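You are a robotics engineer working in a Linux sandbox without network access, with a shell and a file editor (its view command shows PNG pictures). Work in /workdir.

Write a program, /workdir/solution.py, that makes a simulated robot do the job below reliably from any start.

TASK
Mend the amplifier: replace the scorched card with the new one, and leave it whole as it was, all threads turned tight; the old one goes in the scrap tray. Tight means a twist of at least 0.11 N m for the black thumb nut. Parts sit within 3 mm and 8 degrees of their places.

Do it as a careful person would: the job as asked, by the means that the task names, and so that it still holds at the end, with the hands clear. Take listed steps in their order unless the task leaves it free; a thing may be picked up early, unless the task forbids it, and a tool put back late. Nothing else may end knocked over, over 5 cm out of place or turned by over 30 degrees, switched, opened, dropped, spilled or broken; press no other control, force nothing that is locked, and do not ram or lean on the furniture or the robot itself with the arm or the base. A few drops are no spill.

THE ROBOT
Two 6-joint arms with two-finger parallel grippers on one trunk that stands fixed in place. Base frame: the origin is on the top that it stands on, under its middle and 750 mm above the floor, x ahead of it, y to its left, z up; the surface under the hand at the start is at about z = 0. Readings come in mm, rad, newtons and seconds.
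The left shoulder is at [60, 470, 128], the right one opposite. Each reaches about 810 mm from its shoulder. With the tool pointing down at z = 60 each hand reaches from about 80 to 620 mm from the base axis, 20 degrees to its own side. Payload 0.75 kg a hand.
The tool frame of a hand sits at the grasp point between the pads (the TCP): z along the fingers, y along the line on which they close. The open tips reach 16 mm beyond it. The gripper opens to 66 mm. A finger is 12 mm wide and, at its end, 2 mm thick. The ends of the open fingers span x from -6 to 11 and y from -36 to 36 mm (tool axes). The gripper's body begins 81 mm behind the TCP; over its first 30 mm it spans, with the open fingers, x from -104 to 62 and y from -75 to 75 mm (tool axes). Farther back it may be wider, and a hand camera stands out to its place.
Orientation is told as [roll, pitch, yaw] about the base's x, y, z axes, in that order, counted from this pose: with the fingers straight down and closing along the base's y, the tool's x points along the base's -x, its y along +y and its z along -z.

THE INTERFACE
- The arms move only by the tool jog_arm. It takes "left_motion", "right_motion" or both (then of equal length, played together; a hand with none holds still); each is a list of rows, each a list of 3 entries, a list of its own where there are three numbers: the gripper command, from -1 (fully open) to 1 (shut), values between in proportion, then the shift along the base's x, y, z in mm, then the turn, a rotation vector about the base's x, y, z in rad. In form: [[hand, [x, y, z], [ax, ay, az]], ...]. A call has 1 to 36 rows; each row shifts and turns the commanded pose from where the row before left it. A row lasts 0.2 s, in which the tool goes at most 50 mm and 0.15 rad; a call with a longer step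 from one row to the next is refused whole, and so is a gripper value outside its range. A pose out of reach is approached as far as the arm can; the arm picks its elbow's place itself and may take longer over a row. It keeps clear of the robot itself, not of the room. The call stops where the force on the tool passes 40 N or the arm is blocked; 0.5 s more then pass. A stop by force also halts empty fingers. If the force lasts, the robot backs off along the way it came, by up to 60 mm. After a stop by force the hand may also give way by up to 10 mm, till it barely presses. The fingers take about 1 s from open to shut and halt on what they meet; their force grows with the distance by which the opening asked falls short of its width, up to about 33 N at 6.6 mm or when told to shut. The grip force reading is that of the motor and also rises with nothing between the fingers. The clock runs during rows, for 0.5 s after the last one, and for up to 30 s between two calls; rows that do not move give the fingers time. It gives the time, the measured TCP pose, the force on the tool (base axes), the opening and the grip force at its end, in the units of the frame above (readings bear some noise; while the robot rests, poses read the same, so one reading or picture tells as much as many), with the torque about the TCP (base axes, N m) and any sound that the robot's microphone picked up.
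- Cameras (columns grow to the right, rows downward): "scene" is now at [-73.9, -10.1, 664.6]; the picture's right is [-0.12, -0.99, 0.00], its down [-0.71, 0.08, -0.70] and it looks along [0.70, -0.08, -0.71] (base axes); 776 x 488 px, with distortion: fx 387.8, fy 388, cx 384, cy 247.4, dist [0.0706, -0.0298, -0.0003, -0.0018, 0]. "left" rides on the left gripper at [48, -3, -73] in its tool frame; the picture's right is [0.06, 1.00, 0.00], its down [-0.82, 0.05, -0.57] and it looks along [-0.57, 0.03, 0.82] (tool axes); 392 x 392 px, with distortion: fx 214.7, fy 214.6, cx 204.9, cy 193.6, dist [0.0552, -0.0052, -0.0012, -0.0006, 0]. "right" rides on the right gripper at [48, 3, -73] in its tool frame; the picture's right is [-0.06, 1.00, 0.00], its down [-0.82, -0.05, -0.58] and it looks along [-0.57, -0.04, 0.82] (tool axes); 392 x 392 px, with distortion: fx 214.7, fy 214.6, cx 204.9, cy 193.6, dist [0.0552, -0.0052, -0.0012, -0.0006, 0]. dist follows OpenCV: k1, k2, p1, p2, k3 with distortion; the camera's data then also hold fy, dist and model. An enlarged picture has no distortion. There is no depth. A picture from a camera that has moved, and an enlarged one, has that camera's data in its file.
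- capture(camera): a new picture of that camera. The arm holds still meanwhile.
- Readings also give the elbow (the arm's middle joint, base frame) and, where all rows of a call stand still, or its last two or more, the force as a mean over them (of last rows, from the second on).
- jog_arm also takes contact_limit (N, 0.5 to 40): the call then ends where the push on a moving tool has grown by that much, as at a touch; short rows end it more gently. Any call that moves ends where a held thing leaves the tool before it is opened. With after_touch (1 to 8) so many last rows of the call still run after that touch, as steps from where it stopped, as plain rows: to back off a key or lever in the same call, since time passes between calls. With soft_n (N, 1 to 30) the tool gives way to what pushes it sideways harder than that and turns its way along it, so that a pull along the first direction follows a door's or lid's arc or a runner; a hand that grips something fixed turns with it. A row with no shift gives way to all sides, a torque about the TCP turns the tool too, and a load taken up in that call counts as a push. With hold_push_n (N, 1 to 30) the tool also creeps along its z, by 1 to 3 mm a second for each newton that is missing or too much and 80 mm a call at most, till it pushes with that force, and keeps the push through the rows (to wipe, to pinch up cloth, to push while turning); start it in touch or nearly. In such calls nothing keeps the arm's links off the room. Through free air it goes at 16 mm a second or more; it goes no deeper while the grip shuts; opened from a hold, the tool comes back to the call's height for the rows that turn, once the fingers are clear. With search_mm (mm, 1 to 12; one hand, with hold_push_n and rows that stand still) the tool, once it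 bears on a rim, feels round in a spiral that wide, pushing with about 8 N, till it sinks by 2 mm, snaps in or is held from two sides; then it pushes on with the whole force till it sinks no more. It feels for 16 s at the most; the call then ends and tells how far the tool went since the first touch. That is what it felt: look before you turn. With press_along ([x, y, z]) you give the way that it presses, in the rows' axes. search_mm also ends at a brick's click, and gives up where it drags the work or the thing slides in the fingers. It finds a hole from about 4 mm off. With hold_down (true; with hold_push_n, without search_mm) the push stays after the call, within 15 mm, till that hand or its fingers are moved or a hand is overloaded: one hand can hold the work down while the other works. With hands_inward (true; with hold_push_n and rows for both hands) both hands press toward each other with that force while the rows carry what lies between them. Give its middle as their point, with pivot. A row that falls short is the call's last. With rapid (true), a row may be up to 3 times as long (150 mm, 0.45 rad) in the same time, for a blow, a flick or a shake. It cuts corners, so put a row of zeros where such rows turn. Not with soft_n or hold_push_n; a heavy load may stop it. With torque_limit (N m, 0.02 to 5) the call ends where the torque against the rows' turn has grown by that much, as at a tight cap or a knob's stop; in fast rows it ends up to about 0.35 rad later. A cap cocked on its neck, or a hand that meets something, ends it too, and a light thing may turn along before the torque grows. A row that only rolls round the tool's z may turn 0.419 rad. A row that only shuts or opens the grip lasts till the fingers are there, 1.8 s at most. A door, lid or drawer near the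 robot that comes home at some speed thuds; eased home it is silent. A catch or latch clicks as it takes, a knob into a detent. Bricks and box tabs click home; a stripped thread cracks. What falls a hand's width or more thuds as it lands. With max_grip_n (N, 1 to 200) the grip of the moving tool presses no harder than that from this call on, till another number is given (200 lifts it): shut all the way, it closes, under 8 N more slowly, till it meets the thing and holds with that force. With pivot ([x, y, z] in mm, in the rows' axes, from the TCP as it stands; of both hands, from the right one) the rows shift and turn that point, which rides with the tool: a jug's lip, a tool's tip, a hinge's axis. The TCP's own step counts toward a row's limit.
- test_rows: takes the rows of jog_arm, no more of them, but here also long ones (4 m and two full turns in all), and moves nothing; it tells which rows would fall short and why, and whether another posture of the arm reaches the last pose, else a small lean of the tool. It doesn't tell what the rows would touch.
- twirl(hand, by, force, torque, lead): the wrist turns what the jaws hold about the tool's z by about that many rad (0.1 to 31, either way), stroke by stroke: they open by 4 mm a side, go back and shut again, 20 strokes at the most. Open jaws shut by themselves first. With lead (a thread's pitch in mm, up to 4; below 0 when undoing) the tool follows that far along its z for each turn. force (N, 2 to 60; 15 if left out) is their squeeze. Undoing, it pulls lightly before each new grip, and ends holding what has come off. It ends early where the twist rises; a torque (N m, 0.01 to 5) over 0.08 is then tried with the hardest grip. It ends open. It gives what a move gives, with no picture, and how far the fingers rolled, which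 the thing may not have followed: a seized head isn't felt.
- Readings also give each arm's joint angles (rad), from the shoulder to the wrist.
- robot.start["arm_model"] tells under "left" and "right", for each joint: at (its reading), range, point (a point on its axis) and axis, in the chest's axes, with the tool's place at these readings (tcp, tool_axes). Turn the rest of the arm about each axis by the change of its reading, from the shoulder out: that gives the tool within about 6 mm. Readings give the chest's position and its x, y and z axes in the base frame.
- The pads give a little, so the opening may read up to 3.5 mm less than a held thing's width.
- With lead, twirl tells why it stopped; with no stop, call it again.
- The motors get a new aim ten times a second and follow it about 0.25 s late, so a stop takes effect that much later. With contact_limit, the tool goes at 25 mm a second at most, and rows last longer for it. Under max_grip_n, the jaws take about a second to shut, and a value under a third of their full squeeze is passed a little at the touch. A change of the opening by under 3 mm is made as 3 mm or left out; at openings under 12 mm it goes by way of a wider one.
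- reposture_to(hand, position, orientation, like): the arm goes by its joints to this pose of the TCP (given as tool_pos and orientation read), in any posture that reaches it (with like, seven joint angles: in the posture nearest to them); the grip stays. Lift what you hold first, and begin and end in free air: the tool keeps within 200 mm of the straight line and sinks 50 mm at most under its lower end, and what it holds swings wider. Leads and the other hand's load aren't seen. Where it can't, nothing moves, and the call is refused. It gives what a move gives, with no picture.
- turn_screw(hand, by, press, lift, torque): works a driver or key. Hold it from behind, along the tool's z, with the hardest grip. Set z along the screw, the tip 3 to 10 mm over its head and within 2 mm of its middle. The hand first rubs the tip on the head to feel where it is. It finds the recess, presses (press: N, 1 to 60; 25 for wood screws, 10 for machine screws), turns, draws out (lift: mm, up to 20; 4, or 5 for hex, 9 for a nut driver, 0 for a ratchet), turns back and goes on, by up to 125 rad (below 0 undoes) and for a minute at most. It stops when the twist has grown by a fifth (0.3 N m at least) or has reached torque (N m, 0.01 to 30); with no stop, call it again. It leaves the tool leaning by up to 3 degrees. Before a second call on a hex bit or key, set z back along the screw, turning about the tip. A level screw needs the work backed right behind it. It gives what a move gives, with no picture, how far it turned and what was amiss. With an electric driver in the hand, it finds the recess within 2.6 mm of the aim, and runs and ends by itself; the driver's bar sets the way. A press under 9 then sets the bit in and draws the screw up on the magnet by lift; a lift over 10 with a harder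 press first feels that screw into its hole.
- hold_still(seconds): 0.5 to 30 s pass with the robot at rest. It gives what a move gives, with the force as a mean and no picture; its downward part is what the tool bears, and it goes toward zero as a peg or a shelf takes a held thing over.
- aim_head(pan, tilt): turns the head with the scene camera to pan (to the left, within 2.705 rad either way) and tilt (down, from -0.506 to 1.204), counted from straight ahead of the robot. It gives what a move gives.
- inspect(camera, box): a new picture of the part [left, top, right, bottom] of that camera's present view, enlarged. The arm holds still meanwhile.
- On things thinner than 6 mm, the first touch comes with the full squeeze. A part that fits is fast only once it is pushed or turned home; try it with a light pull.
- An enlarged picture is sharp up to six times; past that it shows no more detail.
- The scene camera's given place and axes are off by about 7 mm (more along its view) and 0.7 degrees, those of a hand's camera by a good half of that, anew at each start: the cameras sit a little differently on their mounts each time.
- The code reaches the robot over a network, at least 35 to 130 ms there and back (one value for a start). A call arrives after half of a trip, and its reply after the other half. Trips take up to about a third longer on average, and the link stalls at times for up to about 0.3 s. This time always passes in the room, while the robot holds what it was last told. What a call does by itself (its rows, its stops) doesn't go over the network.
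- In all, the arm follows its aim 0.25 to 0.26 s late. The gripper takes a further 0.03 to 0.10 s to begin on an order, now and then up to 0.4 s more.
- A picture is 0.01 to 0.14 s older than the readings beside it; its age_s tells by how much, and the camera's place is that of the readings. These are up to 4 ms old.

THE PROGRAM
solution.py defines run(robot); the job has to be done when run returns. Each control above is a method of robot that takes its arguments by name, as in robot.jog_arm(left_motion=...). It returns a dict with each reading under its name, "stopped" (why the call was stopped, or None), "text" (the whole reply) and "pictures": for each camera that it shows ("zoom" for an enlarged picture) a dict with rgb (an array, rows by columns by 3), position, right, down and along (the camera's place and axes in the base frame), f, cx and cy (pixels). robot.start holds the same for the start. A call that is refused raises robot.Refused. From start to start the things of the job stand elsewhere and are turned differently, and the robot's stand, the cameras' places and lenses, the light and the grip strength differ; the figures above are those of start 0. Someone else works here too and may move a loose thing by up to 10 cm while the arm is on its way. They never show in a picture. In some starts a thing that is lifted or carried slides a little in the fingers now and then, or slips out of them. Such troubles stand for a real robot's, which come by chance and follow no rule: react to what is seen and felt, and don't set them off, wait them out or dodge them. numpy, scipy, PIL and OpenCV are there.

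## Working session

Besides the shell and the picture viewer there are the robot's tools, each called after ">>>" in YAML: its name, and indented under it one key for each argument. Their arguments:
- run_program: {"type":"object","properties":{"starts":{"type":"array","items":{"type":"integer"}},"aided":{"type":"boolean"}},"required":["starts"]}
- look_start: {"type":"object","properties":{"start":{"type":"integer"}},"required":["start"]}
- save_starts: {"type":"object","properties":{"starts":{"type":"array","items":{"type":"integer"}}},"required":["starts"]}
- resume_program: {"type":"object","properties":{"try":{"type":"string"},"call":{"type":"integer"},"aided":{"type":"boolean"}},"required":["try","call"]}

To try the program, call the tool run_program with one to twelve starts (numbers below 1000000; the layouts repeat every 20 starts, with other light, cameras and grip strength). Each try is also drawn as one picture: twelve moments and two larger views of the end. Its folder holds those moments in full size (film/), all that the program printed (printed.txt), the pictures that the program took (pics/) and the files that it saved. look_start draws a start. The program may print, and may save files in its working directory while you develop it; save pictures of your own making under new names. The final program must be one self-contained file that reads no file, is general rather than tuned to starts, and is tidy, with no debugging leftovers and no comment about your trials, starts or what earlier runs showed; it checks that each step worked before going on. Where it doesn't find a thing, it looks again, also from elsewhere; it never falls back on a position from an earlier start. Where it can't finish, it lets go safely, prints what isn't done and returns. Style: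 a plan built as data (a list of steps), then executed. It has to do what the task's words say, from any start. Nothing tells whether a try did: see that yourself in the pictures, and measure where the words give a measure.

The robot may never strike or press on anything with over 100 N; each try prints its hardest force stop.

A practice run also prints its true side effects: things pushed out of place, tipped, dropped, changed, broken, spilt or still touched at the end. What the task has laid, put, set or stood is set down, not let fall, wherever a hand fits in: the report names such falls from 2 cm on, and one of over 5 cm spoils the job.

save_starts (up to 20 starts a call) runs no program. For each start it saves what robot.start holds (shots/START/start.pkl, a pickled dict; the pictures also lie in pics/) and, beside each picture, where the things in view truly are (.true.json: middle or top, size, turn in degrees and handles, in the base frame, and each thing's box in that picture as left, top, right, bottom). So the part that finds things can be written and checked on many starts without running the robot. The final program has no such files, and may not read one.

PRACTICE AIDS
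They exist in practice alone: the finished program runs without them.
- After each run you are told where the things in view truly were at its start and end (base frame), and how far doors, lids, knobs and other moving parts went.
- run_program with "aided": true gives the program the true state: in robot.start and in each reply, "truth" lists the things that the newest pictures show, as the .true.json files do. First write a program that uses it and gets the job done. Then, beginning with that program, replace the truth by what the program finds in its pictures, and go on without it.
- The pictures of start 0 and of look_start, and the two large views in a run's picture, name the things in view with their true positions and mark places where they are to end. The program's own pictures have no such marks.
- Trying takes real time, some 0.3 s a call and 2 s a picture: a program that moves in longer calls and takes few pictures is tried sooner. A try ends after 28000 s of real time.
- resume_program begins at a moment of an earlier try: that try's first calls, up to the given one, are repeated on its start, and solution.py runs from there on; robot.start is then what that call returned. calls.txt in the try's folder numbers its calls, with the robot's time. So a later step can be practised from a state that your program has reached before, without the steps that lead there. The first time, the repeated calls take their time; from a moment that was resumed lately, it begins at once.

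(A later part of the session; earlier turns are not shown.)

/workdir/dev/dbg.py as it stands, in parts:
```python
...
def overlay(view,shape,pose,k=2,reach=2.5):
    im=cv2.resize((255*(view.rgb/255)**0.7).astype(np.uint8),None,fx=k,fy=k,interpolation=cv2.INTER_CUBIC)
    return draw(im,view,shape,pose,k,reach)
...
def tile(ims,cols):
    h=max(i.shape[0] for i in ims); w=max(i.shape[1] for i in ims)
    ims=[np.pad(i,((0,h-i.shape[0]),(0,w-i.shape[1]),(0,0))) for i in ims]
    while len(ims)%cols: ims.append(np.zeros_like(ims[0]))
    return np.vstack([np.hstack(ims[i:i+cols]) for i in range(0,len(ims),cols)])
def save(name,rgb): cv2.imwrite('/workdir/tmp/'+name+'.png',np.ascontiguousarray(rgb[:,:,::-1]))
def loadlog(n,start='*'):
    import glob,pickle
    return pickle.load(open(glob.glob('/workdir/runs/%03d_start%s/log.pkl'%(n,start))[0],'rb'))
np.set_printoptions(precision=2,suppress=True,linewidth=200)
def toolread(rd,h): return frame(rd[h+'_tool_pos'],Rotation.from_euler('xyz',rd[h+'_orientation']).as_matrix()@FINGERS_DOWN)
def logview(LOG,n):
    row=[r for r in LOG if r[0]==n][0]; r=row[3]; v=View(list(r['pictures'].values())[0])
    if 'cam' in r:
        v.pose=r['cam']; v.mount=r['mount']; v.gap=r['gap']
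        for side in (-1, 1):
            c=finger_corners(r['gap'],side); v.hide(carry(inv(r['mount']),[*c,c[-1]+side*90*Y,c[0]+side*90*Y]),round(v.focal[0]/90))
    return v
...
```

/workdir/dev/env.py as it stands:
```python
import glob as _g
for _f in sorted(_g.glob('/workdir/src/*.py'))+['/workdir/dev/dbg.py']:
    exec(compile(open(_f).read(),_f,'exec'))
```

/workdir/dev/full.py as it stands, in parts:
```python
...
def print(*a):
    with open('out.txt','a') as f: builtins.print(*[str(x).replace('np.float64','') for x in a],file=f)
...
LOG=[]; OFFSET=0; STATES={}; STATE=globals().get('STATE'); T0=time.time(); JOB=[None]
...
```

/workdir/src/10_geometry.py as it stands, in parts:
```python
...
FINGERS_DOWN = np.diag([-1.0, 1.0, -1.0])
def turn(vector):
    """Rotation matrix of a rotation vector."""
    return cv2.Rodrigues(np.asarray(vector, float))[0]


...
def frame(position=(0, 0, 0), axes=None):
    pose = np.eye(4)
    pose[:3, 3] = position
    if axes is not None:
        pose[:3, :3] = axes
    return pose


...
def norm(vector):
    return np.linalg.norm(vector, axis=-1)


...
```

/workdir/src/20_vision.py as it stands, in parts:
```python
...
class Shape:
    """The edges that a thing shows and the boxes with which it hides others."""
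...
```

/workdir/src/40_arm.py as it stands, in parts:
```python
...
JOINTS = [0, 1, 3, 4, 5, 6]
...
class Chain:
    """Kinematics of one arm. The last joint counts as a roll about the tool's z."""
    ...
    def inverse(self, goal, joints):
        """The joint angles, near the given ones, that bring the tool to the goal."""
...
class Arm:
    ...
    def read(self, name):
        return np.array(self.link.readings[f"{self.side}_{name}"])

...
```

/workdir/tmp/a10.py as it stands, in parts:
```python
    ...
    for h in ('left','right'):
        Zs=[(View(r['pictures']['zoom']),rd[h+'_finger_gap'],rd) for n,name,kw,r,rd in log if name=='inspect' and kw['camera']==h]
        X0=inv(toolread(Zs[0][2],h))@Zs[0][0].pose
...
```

>>> run_program:
  starts: [0,15,16,12]
  aided: true

```text
start 0: the program ran to its end; ended at 158 s after 109 calls; force stops 0; side effects: none; picture: runs/018_start0/film.png
truly, at the start (base frame, mm): amplifier lid middle [340.0, 20.0, 76.0], turned -90.0 degrees; new card middle [509.0, 78.0, 9.0], turned 171.0 degrees; black thumb nut middle [289.0, 101.0, 73.0], turned -90.0 degrees; black thumb nut middle [391.0, 101.0, 73.0], turned -90.0 degrees; black thumb nut middle [289.0, -61.0, 73.0], turned -90.0 degrees; black thumb nut middle [391.0, -61.0, 73.0], turned -90.0 degrees; scrap top [390.0, -250.0, 9.0], turned -90.0 degrees; bench amplifier middle [335.0, 20.0, 40.0], turned -90.0 degrees; repair tray middle [330.0, 20.0, 7.0], turned -90.0 degrees; scrap tray middle [390.0, -250.0, 16.0], turned -90.0 degrees; amplifier leaflet middle [596.0, -189.0, 133.0], turned -93.0 degrees; team t-shirt middle [602.0, 262.0, 44.0], its own corners (two of the hem, then the upper outer ends) [[509.0, 255.0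, 3.0], [612.0, 281.0, 2.0], [521.0, 138.0, 12.0], [534.0, 322.0, 1.0]], the middle of its top edge [711.0, 231.0, 4.0], 12% lying open
truly, at the end (base frame, mm): amplifier lid middle [340.0, 20.0, 76.0], turned -90.0 degrees; new card middle [394.0, -231.0, 28.0], turned -89.0 degrees; black thumb nut middle [289.0, 101.0, 73.0], turned -90.0 degrees; black thumb nut middle [391.0, 101.0, 73.0], turned -90.0 degrees; black thumb nut middle [289.0, -61.0, 73.0], turned -90.0 degrees; black thumb nut middle [391.0, -61.0, 73.0], turned -90.0 degrees; scrap top [390.0, -250.0, 9.0], turned -90.0 degrees; scrap tray middle [390.0, -250.0, 16.0], turned -90.0 degrees; team t-shirt middle [602.0, 262.0, 44.0], its own corners (two of the hem, then the upper outer ends) [[509.0, 255.0, 3.0], [612.0, 281.0, 2.0], [521.0, 138.0, 12.0], [534.0, 322.0, 1.0]], the middle of its top edge [711.0, 231.0, 4.0], 12% lying open

start 15: the program ran to its end; ended at 95 s after 62 calls; force stops 0; side effects: none; picture: runs/018_start15/film.png
truly, at the start (base frame, mm): amplifier lid middle [340.0, 20.0, 76.0], turned -90.0 degrees; new card middle [436.0, 83.0, 14.0], turned 107.0 degrees; black thumb nut middle [289.0, 101.0, 73.0], turned -90.0 degrees; black thumb nut middle [391.0, 101.0, 73.0], turned -90.0 degrees; black thumb nut middle [289.0, -61.0, 73.0], turned -90.0 degrees; black thumb nut middle [391.0, -61.0, 73.0], turned -90.0 degrees; scrap top [390.0, -250.0, 9.0], turned -90.0 degrees; bench amplifier middle [335.0, 20.0, 40.0], turned -90.0 degrees; repair tray middle [330.0, 20.0, 7.0], turned -90.0 degrees; scrap tray middle [390.0, -250.0, 16.0], turned -90.0 degrees; amplifier leaflet middle [602.0, -135.0, 133.0], turned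 -92.0 degrees; team t-shirt middle [602.0, 262.0, 44.0], its own corners (two of the hem, then the upper outer ends) [[509.0, 255.0, 3.0], [612.0, 281.0, 2.0], [521.0, 138.0, 12.0], [534.0, 322.0, 1.0]], the middle of its top edge [711.0, 231.0, 4.0], 12% lying open
truly, at the end (base frame, mm): amplifier lid middle [340.0, 20.0, 76.0], turned -90.0 degrees; new card middle [391.0, -250.0, 28.0], turned -90.0 degrees; black thumb nut middle [289.0, 101.0, 73.0], turned -90.0 degrees; black thumb nut middle [391.0, 101.0, 73.0], turned -90.0 degrees; black thumb nut middle [289.0, -61.0, 73.0], turned -90.0 degrees; black thumb nut middle [391.0, -61.0, 73.0], turned -90.0 degrees; scrap top [390.0, -250.0, 9.0], turned -90.0 degrees; scrap tray middle [390.0, -250.0, 16.0], turned -90.0 degrees; team t-shirt middle [602.0, 262.0, 44.0], its own corners (two of the hem, then the upper outer ends) [[509.0, 255.0, 3.0], [612.0, 281.0, 2.0], [521.0, 138.0, 12.0], [534.0, 322.0, 1.0]], the middle of its top edge [711.0, 231.0, 4.0], 12% lying open

start 16: the program ran to its end; ended at 78 s after 55 calls; force stops 0; side effects: none; picture: runs/018_start16/film.png
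truly, at the start (base frame, mm): amplifier lid middle [340.0, 20.0, 76.0], turned -90.0 degrees; new card middle [376.0, 220.0, 15.0], turned -79.0 degrees; black thumb nut middle [289.0, 101.0, 73.0], turned -90.0 degrees; black thumb nut middle [391.0, 101.0, 73.0], turned -90.0 degrees; black thumb nut middle [289.0, -61.0, 73.0], turned -90.0 degrees; black thumb nut middle [391.0, -61.0, 73.0], turned -90.0 degrees; scrap top [390.0, -250.0, 9.0], turned -90.0 degrees; bench amplifier middle [335.0, 20.0, 40.0], turned -90.0 degrees; repair tray middle [330.0, 20.0, 7.0], turned -90.0 degrees; scrap tray middle [390.0, -250.0, 16.0], turned -90.0 degrees; amplifier leaflet middle [589.0, -139.0, 133.0], turned -92.0 degrees; team t-shirt middle [602.0, 262.0, 44.0], its own corners (two of the hem, then the upper outer ends) [[509.0, 255.0, 3.0], [612.0, 281.0, 2.0], [521.0, 138.0, 12.0], [534.0, 322.0, 1.0]], the middle of its top edge [711.0, 231.0, 4.0], 12% lying open
truly, at the end (base frame, mm): amplifier lid middle [340.0, 20.0, 76.0], turned -90.0 degrees; new card middle [393.0, -252.0, 28.0], turned -90.0 degrees; black thumb nut middle [289.0, 101.0, 73.0], turned -90.0 degrees; black thumb nut middle [391.0, 101.0, 73.0], turned -90.0 degrees; black thumb nut middle [289.0, -61.0, 73.0], turned -90.0 degrees; black thumb nut middle [391.0, -61.0, 73.0], turned -90.0 degrees; scrap top [390.0, -250.0, 9.0], turned -90.0 degrees; scrap tray middle [390.0, -250.0, 16.0], turned -90.0 degrees

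start 12: the program ran to its end; ended at 79 s after 55 calls; force stops 0; side effects: none; picture: runs/018_start12/film.png
truly, at the start (base frame, mm): amplifier lid middle [340.0, 20.0, 76.0], turned -90.0 degrees; new card middle [398.0, 153.0, 14.0], turned 157.0 degrees; black thumb nut middle [289.0, 101.0, 73.0], turned -90.0 degrees; black thumb nut middle [391.0, 101.0, 73.0], turned -90.0 degrees; black thumb nut middle [289.0, -61.0, 73.0], turned -90.0 degrees; black thumb nut middle [391.0, -61.0, 73.0], turned -90.0 degrees; scrap top [390.0, -250.0, 9.0], turned -90.0 degrees; bench amplifier middle [335.0, 20.0, 40.0], turned -90.0 degrees; repair tray middle [330.0, 20.0, 7.0], turned -90.0 degrees; scrap tray middle [390.0, -250.0, 16.0], turned -90.0 degrees; amplifier leaflet middle [590.0, -245.0, 133.0], turned -88.0 degrees; team t-shirt middle [602.0, 262.0, 44.0], its own corners (two of the hem, then the upper outer ends) [[509.0, 255.0, 3.0], [612.0, 281.0, 2.0], [521.0, 138.0, 12.0], [534.0, 322.0, 1.0]], the middle of its top edge [711.0, 231.0, 4.0], 12% lying open
truly, at the end (base frame, mm): amplifier lid middle [340.0, 20.0, 76.0], turned -90.0 degrees; new card middle [391.0, -252.0, 28.0], turned -91.0 degrees; black thumb nut middle [289.0, 101.0, 73.0], turned -90.0 degrees; black thumb nut middle [391.0, 101.0, 73.0], turned -90.0 degrees; black thumb nut middle [289.0, -61.0, 73.0], turned -90.0 degrees; black thumb nut middle [391.0, -61.0, 73.0], turned -90.0 degrees; scrap top [390.0, -250.0, 9.0], turned -90.0 degrees; scrap tray middle [390.0, -250.0, 16.0], turned -90.0 degrees; amplifier leaflet middle [590.0, -245.0, 133.0], turned -88.0 degrees; team t-shirt middle [602.0, 262.0, 44.0], its own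 corners (two of the hem, then the upper outer ends) [[509.0, 255.0, 3.0], [612.0, 281.0, 2.0], [521.0, 138.0, 12.0], [534.0, 322.0, 1.0]], the middle of its top edge [711.0, 231.0, 4.0], 12% lying open
```

```bash
cd /workdir; cut -c1-210 runs/018_start0/out.txt; echo; cut -c1-210 runs/018_start15/out.txt; grep -h -E "recog|Troub|STOP|==" runs/018_start1[26]/out.txt | cut -c1-200
```

```text
== 0 find the amplifier | call 0 t 0 real 0
5   recognise blue 398/0.82 219/0.45 99/0.21 [(array([351.4,  19.5,  -9.6]), 0)] near [340.   0.   0.]
8   calibrate 94 0.87 [-2.2 -4.1  0.3 -0.1 -0.1  0.2]
10   fix 264 0.81 [-10.4  11.5   2.6   2.1   1.7  -0.1]
14   calibrate 96 0.89 [ 3.7 -3.2  1.4  0.2  0.1 -0.1]
16   fix 232 0.83 [-18.5   0.6   2.9   1.4   3.4  -1.2]
== 1 handover | call 17 t 22 real 36
19   recognise striped 74/0.35 74/0.35 66/0.31 56/0.27 56/0.27 [] near [371.9 189.5   4. ]
20   recognise striped 31/0.16 29/0.14 29/0.14 29/0.14 25/0.12 [] near [372.6 419.5   4. ]
21   recognise striped 31/0.16 29/0.14 27/0.13 27/0.13 24/0.13 [] near [151.9 190.1   4. ]
22   recognise striped 74/0.35 74/0.35 65/0.31 64/0.31 64/0.31 [] near [371.1 -80.5   4. ]
23   recognise striped 58/0.28 58/0.28 53/0.25 48/0.23 48/0.23 [] near [151.1 -79.9   4. ]
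25   recognise striped 29/0.25 28/0.22 26/0.19 23/0.18 23/0.18 [] near [451.6  69.2   4. ]
27   recognise striped 37/0.18 33/0.16 29/0.14 29/0.14 29/0.14 [] near [451.3 -30.8   4. ]
29   recognise striped 28/0.14 28/0.14 24/0.12 23/0.11 16/0.08 [] near [412.  209.4   4. ]
31   recognise striped 20/0.10 19/0.09 18/0.09 9/0.07 10/0.06 [] near [282.  209.7   4. ]
33   recognise striped  [] near [352.4 339.5   4. ]
35   recognise striped 11/0.05 10/0.05 10/0.05 9/0.05 9/0.05 [] near [211.5  59.9   4. ]
37   recognise striped 8/0.07 10/0.05 10/0.05 8/0.06 10/0.05 [] near [211.1 -70.    4. ]
39   recognise striped  [] near [111.9 190.2   4. ]
Trouble while trying to handover: the lying card is nowhere to be seen
41   move to z 154.5 l [112.2 189.1 154.4] q6 1.75 gap 52.0 F [ 1.8  0.4 -4.5]
42   move to z 154.4 l [112.  190.2 154.5] q6 1.75 gap 52.0 F [-0.8  3.5 -2.7]
46   move to z 217.5 r [ 229.4 -451.4  213.4] q6 0.09 gap 38.0 F [-4.4 -1.4 -5.5]
47   move to z 213.4 r [ 231.6 -451.6  212.7] q6 0.09 gap 38.0 F [-0.2 -0.9  2.7]
49   recognise blue 397/0.82 148/0.31 128/0.27 [(array([351.8,  19.5,  -0.2]), 0)] near [351.4  19.5   0. ]
51   recognise striped 74/0.35 74/0.35 66/0.31 56/0.27 56/0.27 [] near [372.3 189.4   4. ]
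52   recognise striped 32/0.17 32/0.17 31/0.15 29/0.14 29/0.14 [] near [373.1 419.4   4. ]
53   recognise striped 41/0.20 38/0.18 34/0.16 27/0.13 27/0.13 [] near [152.3 190.2   4. ]
54   recognise striped 74/0.35 74/0.35 66/0.31 65/0.31 65/0.31 [] near [371.4 -80.6   4. ]
55   recognise striped 61/0.29 56/0.27 56/0.27 53/0.25 51/0.24 [] near [151.4 -79.8   4. ]
57   recognise striped 62/0.63 61/0.52 60/0.45 27/0.20 28/0.19 [(array([518. ,  82.9,   2.8]), -99)] near [451.9  69.1   4. ]
59   hold:lying card 174 0.86 [ 1.6  0.7 -2.5  3.2 -0.3 -0.5]
61   hold:lying card 165 0.87 [-0.3 -0.4 -0.8  0.2 -0.3  0.1]
63   settle 0.1 l [519.7  86.9  25.9] q6 -1.95 gap 52.0 F [11.3 -7.9 -0.3]
64   grip l [518.7  87.6  25.7] q6 -1.95 gap 30.8 F [ 14.1 -10.    2.7] est [518.9  81.2  -0.5] true [508.  78.   9.] y171 t90
65   move to z 51.7 l [516.4  89.   50.1] q6 -1.97 gap 30.8 F [ 0.3  0.  -5.5] est [516.3  82.8  23.8] true [505.  79.  33.] y171 t90
66   gauge:lying card 130 0.80 [ 0.4 -1.2  0.4 -0.2  0.2  0.2]
69   move to z 26.8 l [285.8 219.1  30.7] q6 1.90 gap 30.8 F [-3.8  1.8 16.5] est [292.6 219.1   5. ] true [285. 218.  14.] y-91 t90
71   move to z 50.9 l [284.5 222.   51.3] q6 1.93 gap 51.8 F [ 0.3  0.9 -5.7]
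72   put_aside:lying card 141 0.74 [-0.8  2.8 -0.4  0.6  0.6 -2.6]
75   recognise striped 146/0.69 119/0.56 115/0.55 27/0.15 25/0.13 [(array([288.2, 224.6,   7.3]), -4)] near [292.6 219.1   5. ]
77   hold:lying card 132 0.63 [ 0.  -0.3 -1.4  1.  -0.3 -0.1]
79   hold:lying card 124 0.65 [ 0.1  0.2 -0.   0.3  0.3 -0. ]
81   settle 1.5 l [287.1 225.4  34. ] q6 2.38 gap 51.8 F [ 2.9 -3.4 -1.7]
82   grip l [286.7 224.9  34. ] q6 2.38 gap 30.8 F [ 3.7 -3.6  1.3] est [288.3 224.8   5.9] true [285. 226.  14.] y-94 t90
83   move to z 60.0 l [285.1 226.   60.1] q6 2.38 gap 30.8 F [ 0.2  0.7 -5.4] est [286.6 226.   32. ] true [284. 227.  40.] y-94 t90
84   gauge:lying card 105 0.63 [ 0.5  0.4 -0.1 -0.1  0.4 -0. ]
86   gauge:lying card 101 0.60 [ 0.2 -0.   0.2 -0.   0.   0.3]
89   hand_over:new card 154 0.85 [  8.2 -10.3   5.6   0.2  -2.5   1.3]
91   hand_over:new card 144 0.79 [-0.7 -0.5 -0.2 -0.   0.  -0.2]
92   settle 1.5 r [213.6  -2.4 165.8] q6 0.28 gap 44.0 F [-4.1 -8.9 -0.3]
93   grip r [214.4  -2.2 165.8] q6 0.28 gap 16.8 F [0.1 0.2 0. ] est [210.4  26.6 140.4] true [190.  13. 146.] y2 t47
96   gauge:new card 108 0.67 [-0.5 -0.1 -0.2 -0.1  0.4 -0.1]
== 2 scrap | call 96 t 135 real 248
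99   recognise red 132/0.87 124/0.82 98/0.65 3/0.02 1/0.01 [(array([ 401.2, -250.4,    5.3]), -1)] near [ 371.2 -150.6    4. ]
101   recognise red 71/0.72 71/0.72 48/0.66 [(array([ 419.2, -227.9,   -0.2]), -91)] near [ 401.2 -250.4    5.3]
103   move to z 43.5 r [ 409.9 -233.8   51.3] q6 1.83 gap 16.8 F [ 0.7 -1.3 14.1] est [ 410.6 -229.4   12.8] true [ 394. -231.   28.] y-89 t1
105   move to z 71.7 r [ 409.  -234.    70.8] q6 1.85 gap 43.8 F [-0.4 -0.2 -5.8]
== 3 clear | call 107 t 154 real 294
109   recognise blue 395/0.82 200/0.41 133/0.28 [(array([351.9,  19.6,  -0.3]), 0)] near [351.8  19.5   0. ]
== END call 109 t 158 real 301

== 0 find the amplifier | call 0 t 0 real 0
5   recognise blue 390/0.80 130/0.27 105/0.22 [(array([344.9,  22. ,  -3. ]), 0)] near [340.   0.   0.]
8   calibrate 101 0.93 [ 3.2  0.7 -0.   0.1  0.1 -0.2]
10   fix 217 0.81 [-11.7  -3.1   4.4  -1.4   2.7   2. ]
14   calibrate 102 0.92 [-2.   0.4  1.7  0.2 -0.1 -0.2]
16   fix 249 0.84 [-2.3 -3.   3.1 -0.3 -0.8  1.9]
== 1 handover | call 17 t 24 real 35
19   recognise striped 99/0.47 89/0.46 75/0.36 75/0.36 72/0.34 [] near [366.  191.9   4. ]
20   recognise striped 37/0.19 33/0.17 32/0.17 28/0.14 28/0.14 [] near [367.4 421.9   4. ]
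21   recognise striped 26/0.14 25/0.13 25/0.13 23/0.11 23/0.11 [] near [146.  193.2   4. ]
22   recognise striped 75/0.36 75/0.36 64/0.31 63/0.30 63/0.30 [] near [364.3 -78.1   4. ]
23   recognise striped 51/0.24 50/0.24 50/0.24 38/0.22 30/0.14 [] near [144.3 -76.8   4. ]
25   recognise striped 159/0.76 132/0.63 118/0.56 24/0.12 20/0.11 [(array([450.2,  87.2,   6.3]), -164)] near [445.2  71.4   4. ]
27   hold:lying card 112 0.60 [ 0.7 -0.1 -0.3  0.2 -0.6  0.9]
29   hold:lying card 106 0.62 [ 0.  -0.1 -0.1 -0.3 -0.7 -0.1]
31   settle 1.9 l [447.5  87.8  33.8] q6 2.06 gap 52.0 F [ 2.8 -1.7  1.6]
32   grip l [446.   88.9  33.7] q6 2.05 gap 30.7 F [-10.2   9.8  -0.5] est [449.   87.1   5.8] true [435.  86.  14.] y108 t90
33   move to z 59.7 l [443.8  91.   52.1] q6 2.05 gap 30.7 F [-0.6  0.4 -6.2] est [446.5  89.6  24.1] true [432.  88.  32.] y108 t91
34   gauge:lying card 102 0.78 [ 0.6 -2.6 -0.2 -0.2  3.4  0.6]
36   gauge:lying card 104 0.80 [-0.2  0.  -0.  -0.   0.3 -0.1]
39   hand_over:new card 148 0.83 [-5.5  7.9 -2.4 -0.5 -0.8  0.4]
41   hand_over:new card 145 0.80 [ 0.5  0.5  0.4 -0.  -0.2  0. ]
45   settle 0.6 r [194.3  -7.7 150.8] q6 0.31 gap 44.0 F [-1.  -2.1  2.2]
46   grip r [194.2  -7.9 150.6] q6 0.30 gap 16.8 F [ 4.3  4.5 -0.2] est [192.2  20.  123.2] true [189.   6. 139.] y0 t46
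49   gauge:new card 114 0.72 [ 0.3  1.1  0.1  0.4 -0.6  0. ]
== 2 scrap | call 49 t 70 real 122
52   recognise red 131/0.87 130/0.86 118/0.78 4/0.03 3/0.02 [(array([ 393.1, -248. ,    6.2]), -1)] near [ 363.9 -148.1    4. ]
54   recognise red 90/0.91 90/0.91 48/0.48 [(array([ 393.1, -250.1,    2.8]), 0)] near [ 393.1 -248.     6.2]
56   move to z 43.9 r [ 394.1 -251.6   46.5] q6 1.78 gap 16.8 F [ 1.4  0.1 10. ] est [ 394.2 -247.8    7.6] true [ 391. -250.   28.] y-90 t0
58   move to z 66.5 r [ 392.6 -252.2   67.1] q6 1.81 gap 43.8 F [ 0.4 -0.5 -5. ]
== 3 clear | call 60 t 91 real 167
62   recognise blue 389/0.80 213/0.44 185/0.39 [(array([345. ,  21.9,   0.1]), 0)] near [344.9  22.    0. ]
== END call 62 t 95 real 173
== 0 find the amplifier | call 0 t 0 real 0
5   recognise blue 400/0.83 178/0.37 97/0.20 [(array([332.6,  23.2,  12.4]), 0)] near [340.   0.   0.]
== 1 handover | call 17 t 23 real 35
19   recognise striped 163/0.77 137/0.70 128/0.61 75/0.36 75/0.36 [(array([394.8, 162.3,   4.9]), -114)] near [352.7 193.2   4. ]
21   recognise striped 139/0.66 109/0.52 98/0.47 23/0.11 18/0.09 [(array([399.1, 162.4,   7. ]), -113)] near [394.8 162.3   4.9]
== 2 scrap | call 42 t 56 real 99
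45   recognise red 138/0.91 137/0.90 117/0.77 16/0.11 12/0.08 [(array([ 374.4, -241.1,   15.9]), -2)] near [ 352.4 -146.8    4. ]
47   recognise red 93/0.90 57/0.57 57/0.56 [(array([ 381.6, -247.1,    3.5]), 0)] near [ 374.4 -241.1   15.9]
== 3 clear | call 53 t 75 real 140
55   recognise blue 401/0.83 177/0.37 92/0.19 [(array([332.5,  23.1,   0.2]), 0)] near [332.6  23.2   0. ]
== END call 55 t 79 real 144
== 0 find the amplifier | call 0 t 0 real 0
5   recognise blue 397/0.82 193/0.40 182/0.38 [(array([351.7,  22.1,  -8.1]), 0)] near [340.   0.   0.]
== 1 handover | call 17 t 22 real 35
19   recognise striped 177/0.84 149/0.76 140/0.66 78/0.37 78/0.37 [(array([383.4, 221.6,   4.8]), -169)] near [371.  192.1   4. ]
21   recognise striped 175/0.83 175/0.83 131/0.62 31/0.15 27/0.13 [(array([381.1, 220.3,   6.7]), 12)] near [383.4 221.6   4.8]
== 2 scrap | call 42 t 55 real 94
45   recognise red 134/0.88 133/0.88 132/0.87 4/0.03 3/0.02 [(array([ 395.5, -242.2,   15.4]), -1)] near [ 372.4 -147.9    4. ]
47   recognise red 86/0.91 48/0.53 47/0.53 [(array([ 404.3, -252.8,    3.5]), 0)] near [ 395.5 -242.2   15.4]
== 3 clear | call 53 t 74 real 136
55   recognise blue 388/0.80 182/0.38 68/0.14 [(array([351.7,  22.1,   0.1]), 0)] near [351.7  22.1   0. ]
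== END call 55 t 78 real 141
```

```bash
cd /workdir && cat >> dev/dbg.py <<'E'
def logpic(LOG,n,size=470,fit=True):
    r=[x for x in LOG if x[0]==n][0][3]; v=logview(LOG,n)
    if fit and 'fit' in r:
        sh=Shape(); sh.rows=r['rows']; sh.boxes=r['boxes']; v.solids=r['solids']; im=overlay(v,sh,r['fit'])
    else: im=(255*(v.rgb/255)**.7).astype(np.uint8)
    im=cv2.resize(im,(size*im.shape[1]//im.shape[0],size),interpolation=cv2.INTER_AREA if im.shape[0]>size else cv2.INTER_CUBIC)
    return cv2.putText(im,str(n),(4,16),0,.6,(255,0,255),2)
def logrows(LOG,a,b,side):
    for n,c,kw,r,rd in LOG:
        if a<=n<=b and c=='jog_arm':
            m=kw.get(side+'_motion'); 
            if m: print(n,len(m),'shift',np.sum([x[1] for x in m],0).round(1),'turn',np.degrees(np.sum([x[2] for x in m],0)).round(1),'pos',rd[side+'_tool_pos'],np.degrees(rd[side+'_orientation']).round(1),'F',rd[side+'_force'],rd[side+'_finger_gap'])
E
cat > tmp/v.py <<'E'
exec(open('/workdir/dev/env.py').read())
st,L=loadlog(18,0); st,M=loadlog(18,15)
save('a',tile([logpic(L,n) for n in (19,25,57,101)]+[logpic(M,n) for n in (19,29,34,54)],4))
logrows(M,24,36,'left')
E
python3 tmp/v.py
```

```text
24 18 shift [ 211.3 -379.9  -54.4] turn [  -7.3   -5.7 -180.7] pos [436.8, 71.4, 134.9] [   1.2   -3.  -178.4] F [-14.8, 15.8, -4.8] 52.0
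26 9 shift [  7.3  16.4 -69.9] turn [-0.1  0.2 17.2] pos [442.1, 85.7, 68.4] [   2.1   -2.1 -161.6] F [1.4, -2.6, 4.7] 52.0
28 4 shift [ -0.9  -0.6 -17.8] turn [-0.2  1.   1.6] pos [439.5, 84.3, 50.3] [   1.7   -3.2 -160.8] F [-1.6, -0.1, 2.8] 52.0
30 3 shift [  1.8   2.7 -12.4] turn [ 0.3  0.8 -0.3] pos [441.4, 86.9, 38.9] [   1.3   -3.9 -160.5] F [-1.7, 1.4, 1.8] 52.0
31 2 shift [-4.6 -3.8  5.3] turn [-0.2 -0.3 -0.5] pos [440.0, 87.4, 37.7] [   0.8   -3.9 -160.7] F [2.8, -1.7, 1.6] 52.0
32 2 shift [2.9 2.  0.6] turn [ 0.1 -0.1  0.3] pos [438.5, 88.5, 37.6] [   0.3   -4.1 -160.7] F [-10.2, 9.8, -0.5] 30.7
33 5 shift [-1.2  0.8 33.4] turn [-0.1 -0.1  0.2] pos [436.3, 90.6, 56.0] [  -0.7   -4.6 -160.4] F [-0.6, 0.4, -6.2] 30.7
35 23 shift [-251.2  -69.3   93.5] turn [-23.7   4.1 253. ] pos [192.6, 18.0, 162.1] [ 2.7 42.4 93.5] F [3.6, -9.4, 0.9] 30.7
```

View /workdir/tmp/a.png

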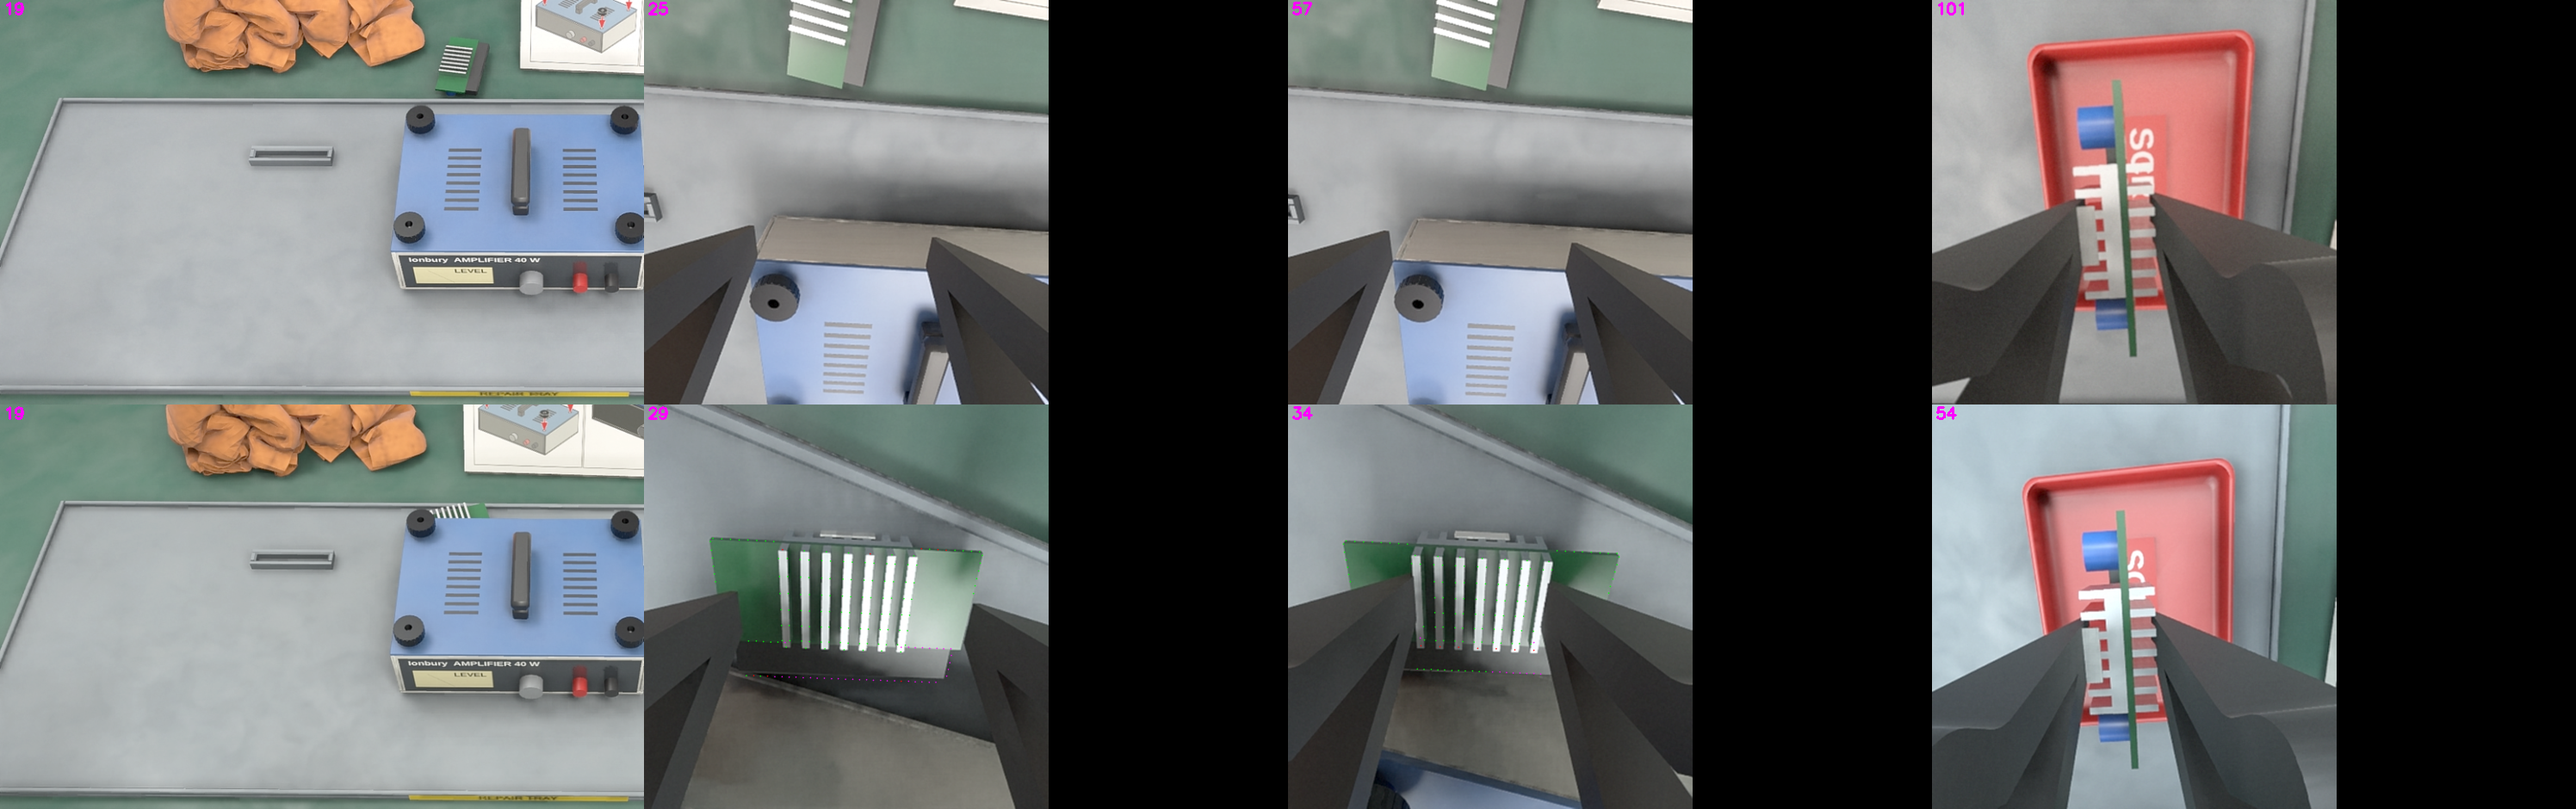

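```bash
cd /workdir && cat >> dev/dbg.py <<'E'
def joint_log(st,LOG,side,a,b):
    ch=Chain(st['arm_model'][side],np.array(st['chest position'])); cmd=None; last=None
    for n,c,kw,r,rd in LOG:
        if c=='reposture_to' and kw['hand']==side: cmd=frame(kw['position'],Rotation.from_euler('xyz',kw['orientation']).as_matrix()@FINGERS_DOWN)
        m=kw.get(side+'_motion')
        if m and cmd is not None:
            for x in m: cmd=frame(cmd[:3,3]+x[1],turn(x[2])@cmd[:3,:3])
            q=ch.inverse(toolread(rd,side),np.array(rd[side+'_joint angles'])[JOINTS]*ch.signs); e=ch.inverse(cmd,q)-q
            if a<=n<=b: print(n,len(m),'t',rd['time_s'],'dq',((q-last)*1e3).round(0),'cmd-q',(e*1e3).round(0),'F',rd[side+'_force'],r['stopped'] or '')
            last=q
E
cat > tmp/v.py <<'E'
exec(open('/workdir/dev/env.py').read())
st,M=loadlog(18,15); joint_log(st,M,'left',9,50)
st,M=loadlog(18,12); joint_log(st,M,'left',20,33)
E
python3 tmp/v.py
```

```text
9 9 t 11.9 dq [ 325.  781. -943.    7.  151. -324.] cmd-q [  7.  -4. -25.  -1.   3.  -7.] F [-5.3, 11.7, -3.6] 
11 10 t 15.0 dq [-874. -970.  895.   25.  106.  840.] cmd-q [-16.  -0.  -4.  -0.  -0.  15.] F [5.4, -2.1, 4.2] 
18 2 t 25.3 dq [-3.  4.  3. -0.  1.  3.] cmd-q [ -5.   3. -11.   4.  -3.   5.] F [-3.2, 2.4, -1.3] 
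24 18 t 36.5 dq [  696.  1416. -1574.    23.   134.  2444.] cmd-q [  4. -22.  11.   4. -19.   7.] F [-14.8, 15.8, -4.8] 
26 9 t 40.4 dq [ -24.  -69.  349.   -3. -315. -254.] cmd-q [ -1.  -3. -13.   2.   9.   4.] F [1.4, -2.6, 4.7] 
28 4 t 42.2 dq [  0.  24.  18.  15. -26. -10.] cmd-q [-4. -8. -5.  1. -1. -8.] F [-1.6, -0.1, 2.8] 
30 3 t 43.8 dq [ -9.  18.   6.   8. -13.   7.] cmd-q [-3. -6. -6. -1.  1.  0.] F [-1.7, 1.4, 1.8] 
31 2 t 44.9 dq [ 3.  2. -0. -4.  6. -0.] cmd-q [  6. -20.  -2.   2.  -3.  -3.] F [2.8, -1.7, 1.6] 
32 2 t 46.3 dq [ 1.  1. -1. -1. 10. -1.] cmd-q [  0. -18.  -8.  -1.  -8.  -3.] F [-10.2, 9.8, -0.5] 
33 5 t 48.0 dq [  0. -13. -37.  -1.  69.  -9.] cmd-q [  1. -37. -24.  -2.   6.  -5.] F [-0.6, 0.4, -6.2] 
35 23 t 53.6 dq [  407.  -721.   947.   484.  -904. -4446.] cmd-q [  7. -27.  -4.   1.  -5.  -2.] F [3.6, -9.4, 0.9] 
47 2 t 68.4 dq [ 0. -5.  6.  9. -0.  8.] cmd-q [  2. -14.  -9.  -6.  -2.  -5.] F [0.0, -2.1, 1.5] 
48 4 t 69.8 dq [ -62. -190.   23.  -70.  176.  -58.] cmd-q [ -1. -21.   2.   1.  -6.  -5.] F [4.1, -8.4, 1.2] 
50 17 t 74.3 dq [-1016.  -446.   261.  -457.   859.  2324.] cmd-q [-7.  6. -6. -5. -2.  6.] F [-1.1, -2.1, 0.5] 
20 14 t 28.6 dq [  630.   947.  -823.   -25.  -180. -1782.] cmd-q [  8.  -9. -17.  -5.   1.   2.] F [-8.4, 8.0, -2.7] 
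22 7 t 31.8 dq [  -1.   69.  112.    3. -196.    3.] cmd-q [-1. -5. -1.  5. -5.  9.] F [2.3, -1.1, 3.6] 
24 4 t 33.5 dq [  1.  25.  31.  -1. -48.  -8.] cmd-q [-2. -9.  0.  3. -5. -1.] F [2.0, -0.1, 4.2] 
26 3 t 34.9 dq [  0.  15.  18.  -1. -37.  -1.] cmd-q [ -1. -10.   4.   3.  -5.  -3.] F [2.2, -0.5, 3.6] 
27 2 t 35.8 dq [-0. -1.  1.  7.  5.  0.] cmd-q [ -1. -20.  -5.  -0.   4.  -5.] F [5.0, -3.7, 0.5] 
28 2 t 37.2 dq [-0. -0.  0.  0. -0.  0.] cmd-q [ -1. -20.  -4.  -2.   0.   0.] F [3.6, -4.1, 0.8] 
29 5 t 38.8 dq [ -0. -34. -27.  -3.  74. -10.] cmd-q [ -1. -34. -17.  -0.   1.   1.] F [-1.6, 0.1, -5.0] 
31 20 t 43.6 dq [ 408. -381.  420.  791. -672. 2964.] cmd-q [  7. -26.   1.  11. -10.   4.] F [4.9, -9.6, 0.3] 
```

```bash
cd /workdir && cat > tmp/fr.py <<'E'
exec(open('/workdir/dev/env.py').read())
import glob,sys
D=[]
for f in sorted(glob.glob('/workdir/runs/01[345689]*/log.pkl')+glob.glob('/workdir/runs/02*/log.pkl')):
    st,LOG=pickle.load(open(f,'rb'))
    if 'arm_model' not in st or LOG[0][0]!=1: continue
    for side in('left','right'):
        ch=Chain(st['arm_model'][side],np.array(st['chest position'])); cmd=None; last=None; ok=True
        for n,c,kw,r,rd in LOG:
            if c=='reposture_to' and kw['hand']==side: cmd=frame(kw['position'],Rotation.from_euler('xyz',kw['orientation']).as_matrix()@FINGERS_DOWN); ok=True; last=None
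            m=kw.get(side+'_motion')
            if m and cmd is not None:
                if r['stopped']: ok=False
                cs=[cmd]
                for x in m: cmd=frame(cmd[:3,3]+x[1],turn(x[2])@cmd[:3,:3]); cs.append(cmd)
                q=ch.inverse(toolread(rd,side),np.array(rd[side+'_joint angles'])[JOINTS]*ch.signs); qc=ch.inverse(cmd,q)
                if ok and last is not None and rd[side+'_finger_gap']>28 and 3<=len(m) and abs(qc-q).max()<.06:
                    w=qc-ch.inverse(cs[max(len(cs)-4,1)],q); dq=q-last
                    P=np.array(rd[side+'_tool_pos']); el=np.array(rd[side+'_elbow'])
                    D.append((f.split('/')[-2]+side[0],qc-q,np.sign(w)*(abs(w)>.008)*(abs(dq)>.008)*(np.sign(dq)==np.sign(w) if len(m)<7 else 1),norm(P[:2]-ch.points[0,:2]),norm((P-el)[:2]),abs(w)))
                last=q
names=sorted({d[0] for d in D}); E=np.array([d[1] for d in D])*1e3; S=np.array([d[2] for d in D]); r=np.array([d[3] for d in D]); N=np.array([d[0] for d in D]); V=np.array([d[5] for d in D])
for j in range(6):
    k=(S[:,j]!=0); u=(r[k]-400)/100; s=S[k,j]; fast=(V[k,j]>.1)*1.; A=np.c_[np.ones(k.sum()),u,s,s*u,s*fast]; w=np.ones(k.sum())
    for _ in range(8):
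        c=np.linalg.lstsq(A*w[:,None],E[k,j]*w,rcond=None)[0]; res=E[k,j]-A@c; w=1/np.sqrt(1+(res/3)**2)
    print('J',j+1,k.sum(),'centre %.1f %+.1f/100mm band %.1f %+.1f/100mm fast %.1f'%tuple(c),'mad %.1f'%np.median(abs(res)))
    if j in(1,2):
        o=[]
        for nm in names:
            up=res[(N[k]==nm)&(s>0)]; dn=res[(N[k]==nm)&(s<0)]
            if len(up)>2 and len(dn)>2: o.append('%.0f/%.0f'%((np.median(up)+np.median(dn))/2,(np.median(up)-np.median(dn))/2))
        print('   centre/band per arm',' '.join(o))
E
python3 tmp/fr.py
```

```text
J 1 105 centre 0.5 -0.2/100mm band 4.7 +0.1/100mm fast -0.1 mad 2.1
J 2 227 centre -15.3 -5.2/100mm band 10.9 +2.7/100mm fast -1.6 mad 2.5
   centre/band per arm 1/-1 -7/-7 -2/1 2/2 0/-1 -0/0 -1/-1 -4/0 3/3 -2/-0 3/-1 1/-2 0/1 1/-0 1/-0 2/1 4/-1 -0/-2 -2/0 2/-0
J 3 249 centre -9.4 +0.3/100mm band 7.1 -0.4/100mm fast 2.4 mad 3.4
   centre/band per arm -0/-1 1/-2 -6/4 1/-2 1/-0 1/1 -1/1 1/1 0/1 0/-3 -3/2 1/1 1/2
J 4 76 centre 2.0 +0.2/100mm band 2.5 -0.2/100mm fast 4.1 mad 2.1
J 5 256 centre 0.6 -0.5/100mm band 1.0 +0.8/100mm fast 1.2 mad 3.4
J 6 210 centre -0.3 -0.4/100mm band 4.7 +1.4/100mm fast 6.2 mad 2.7
```

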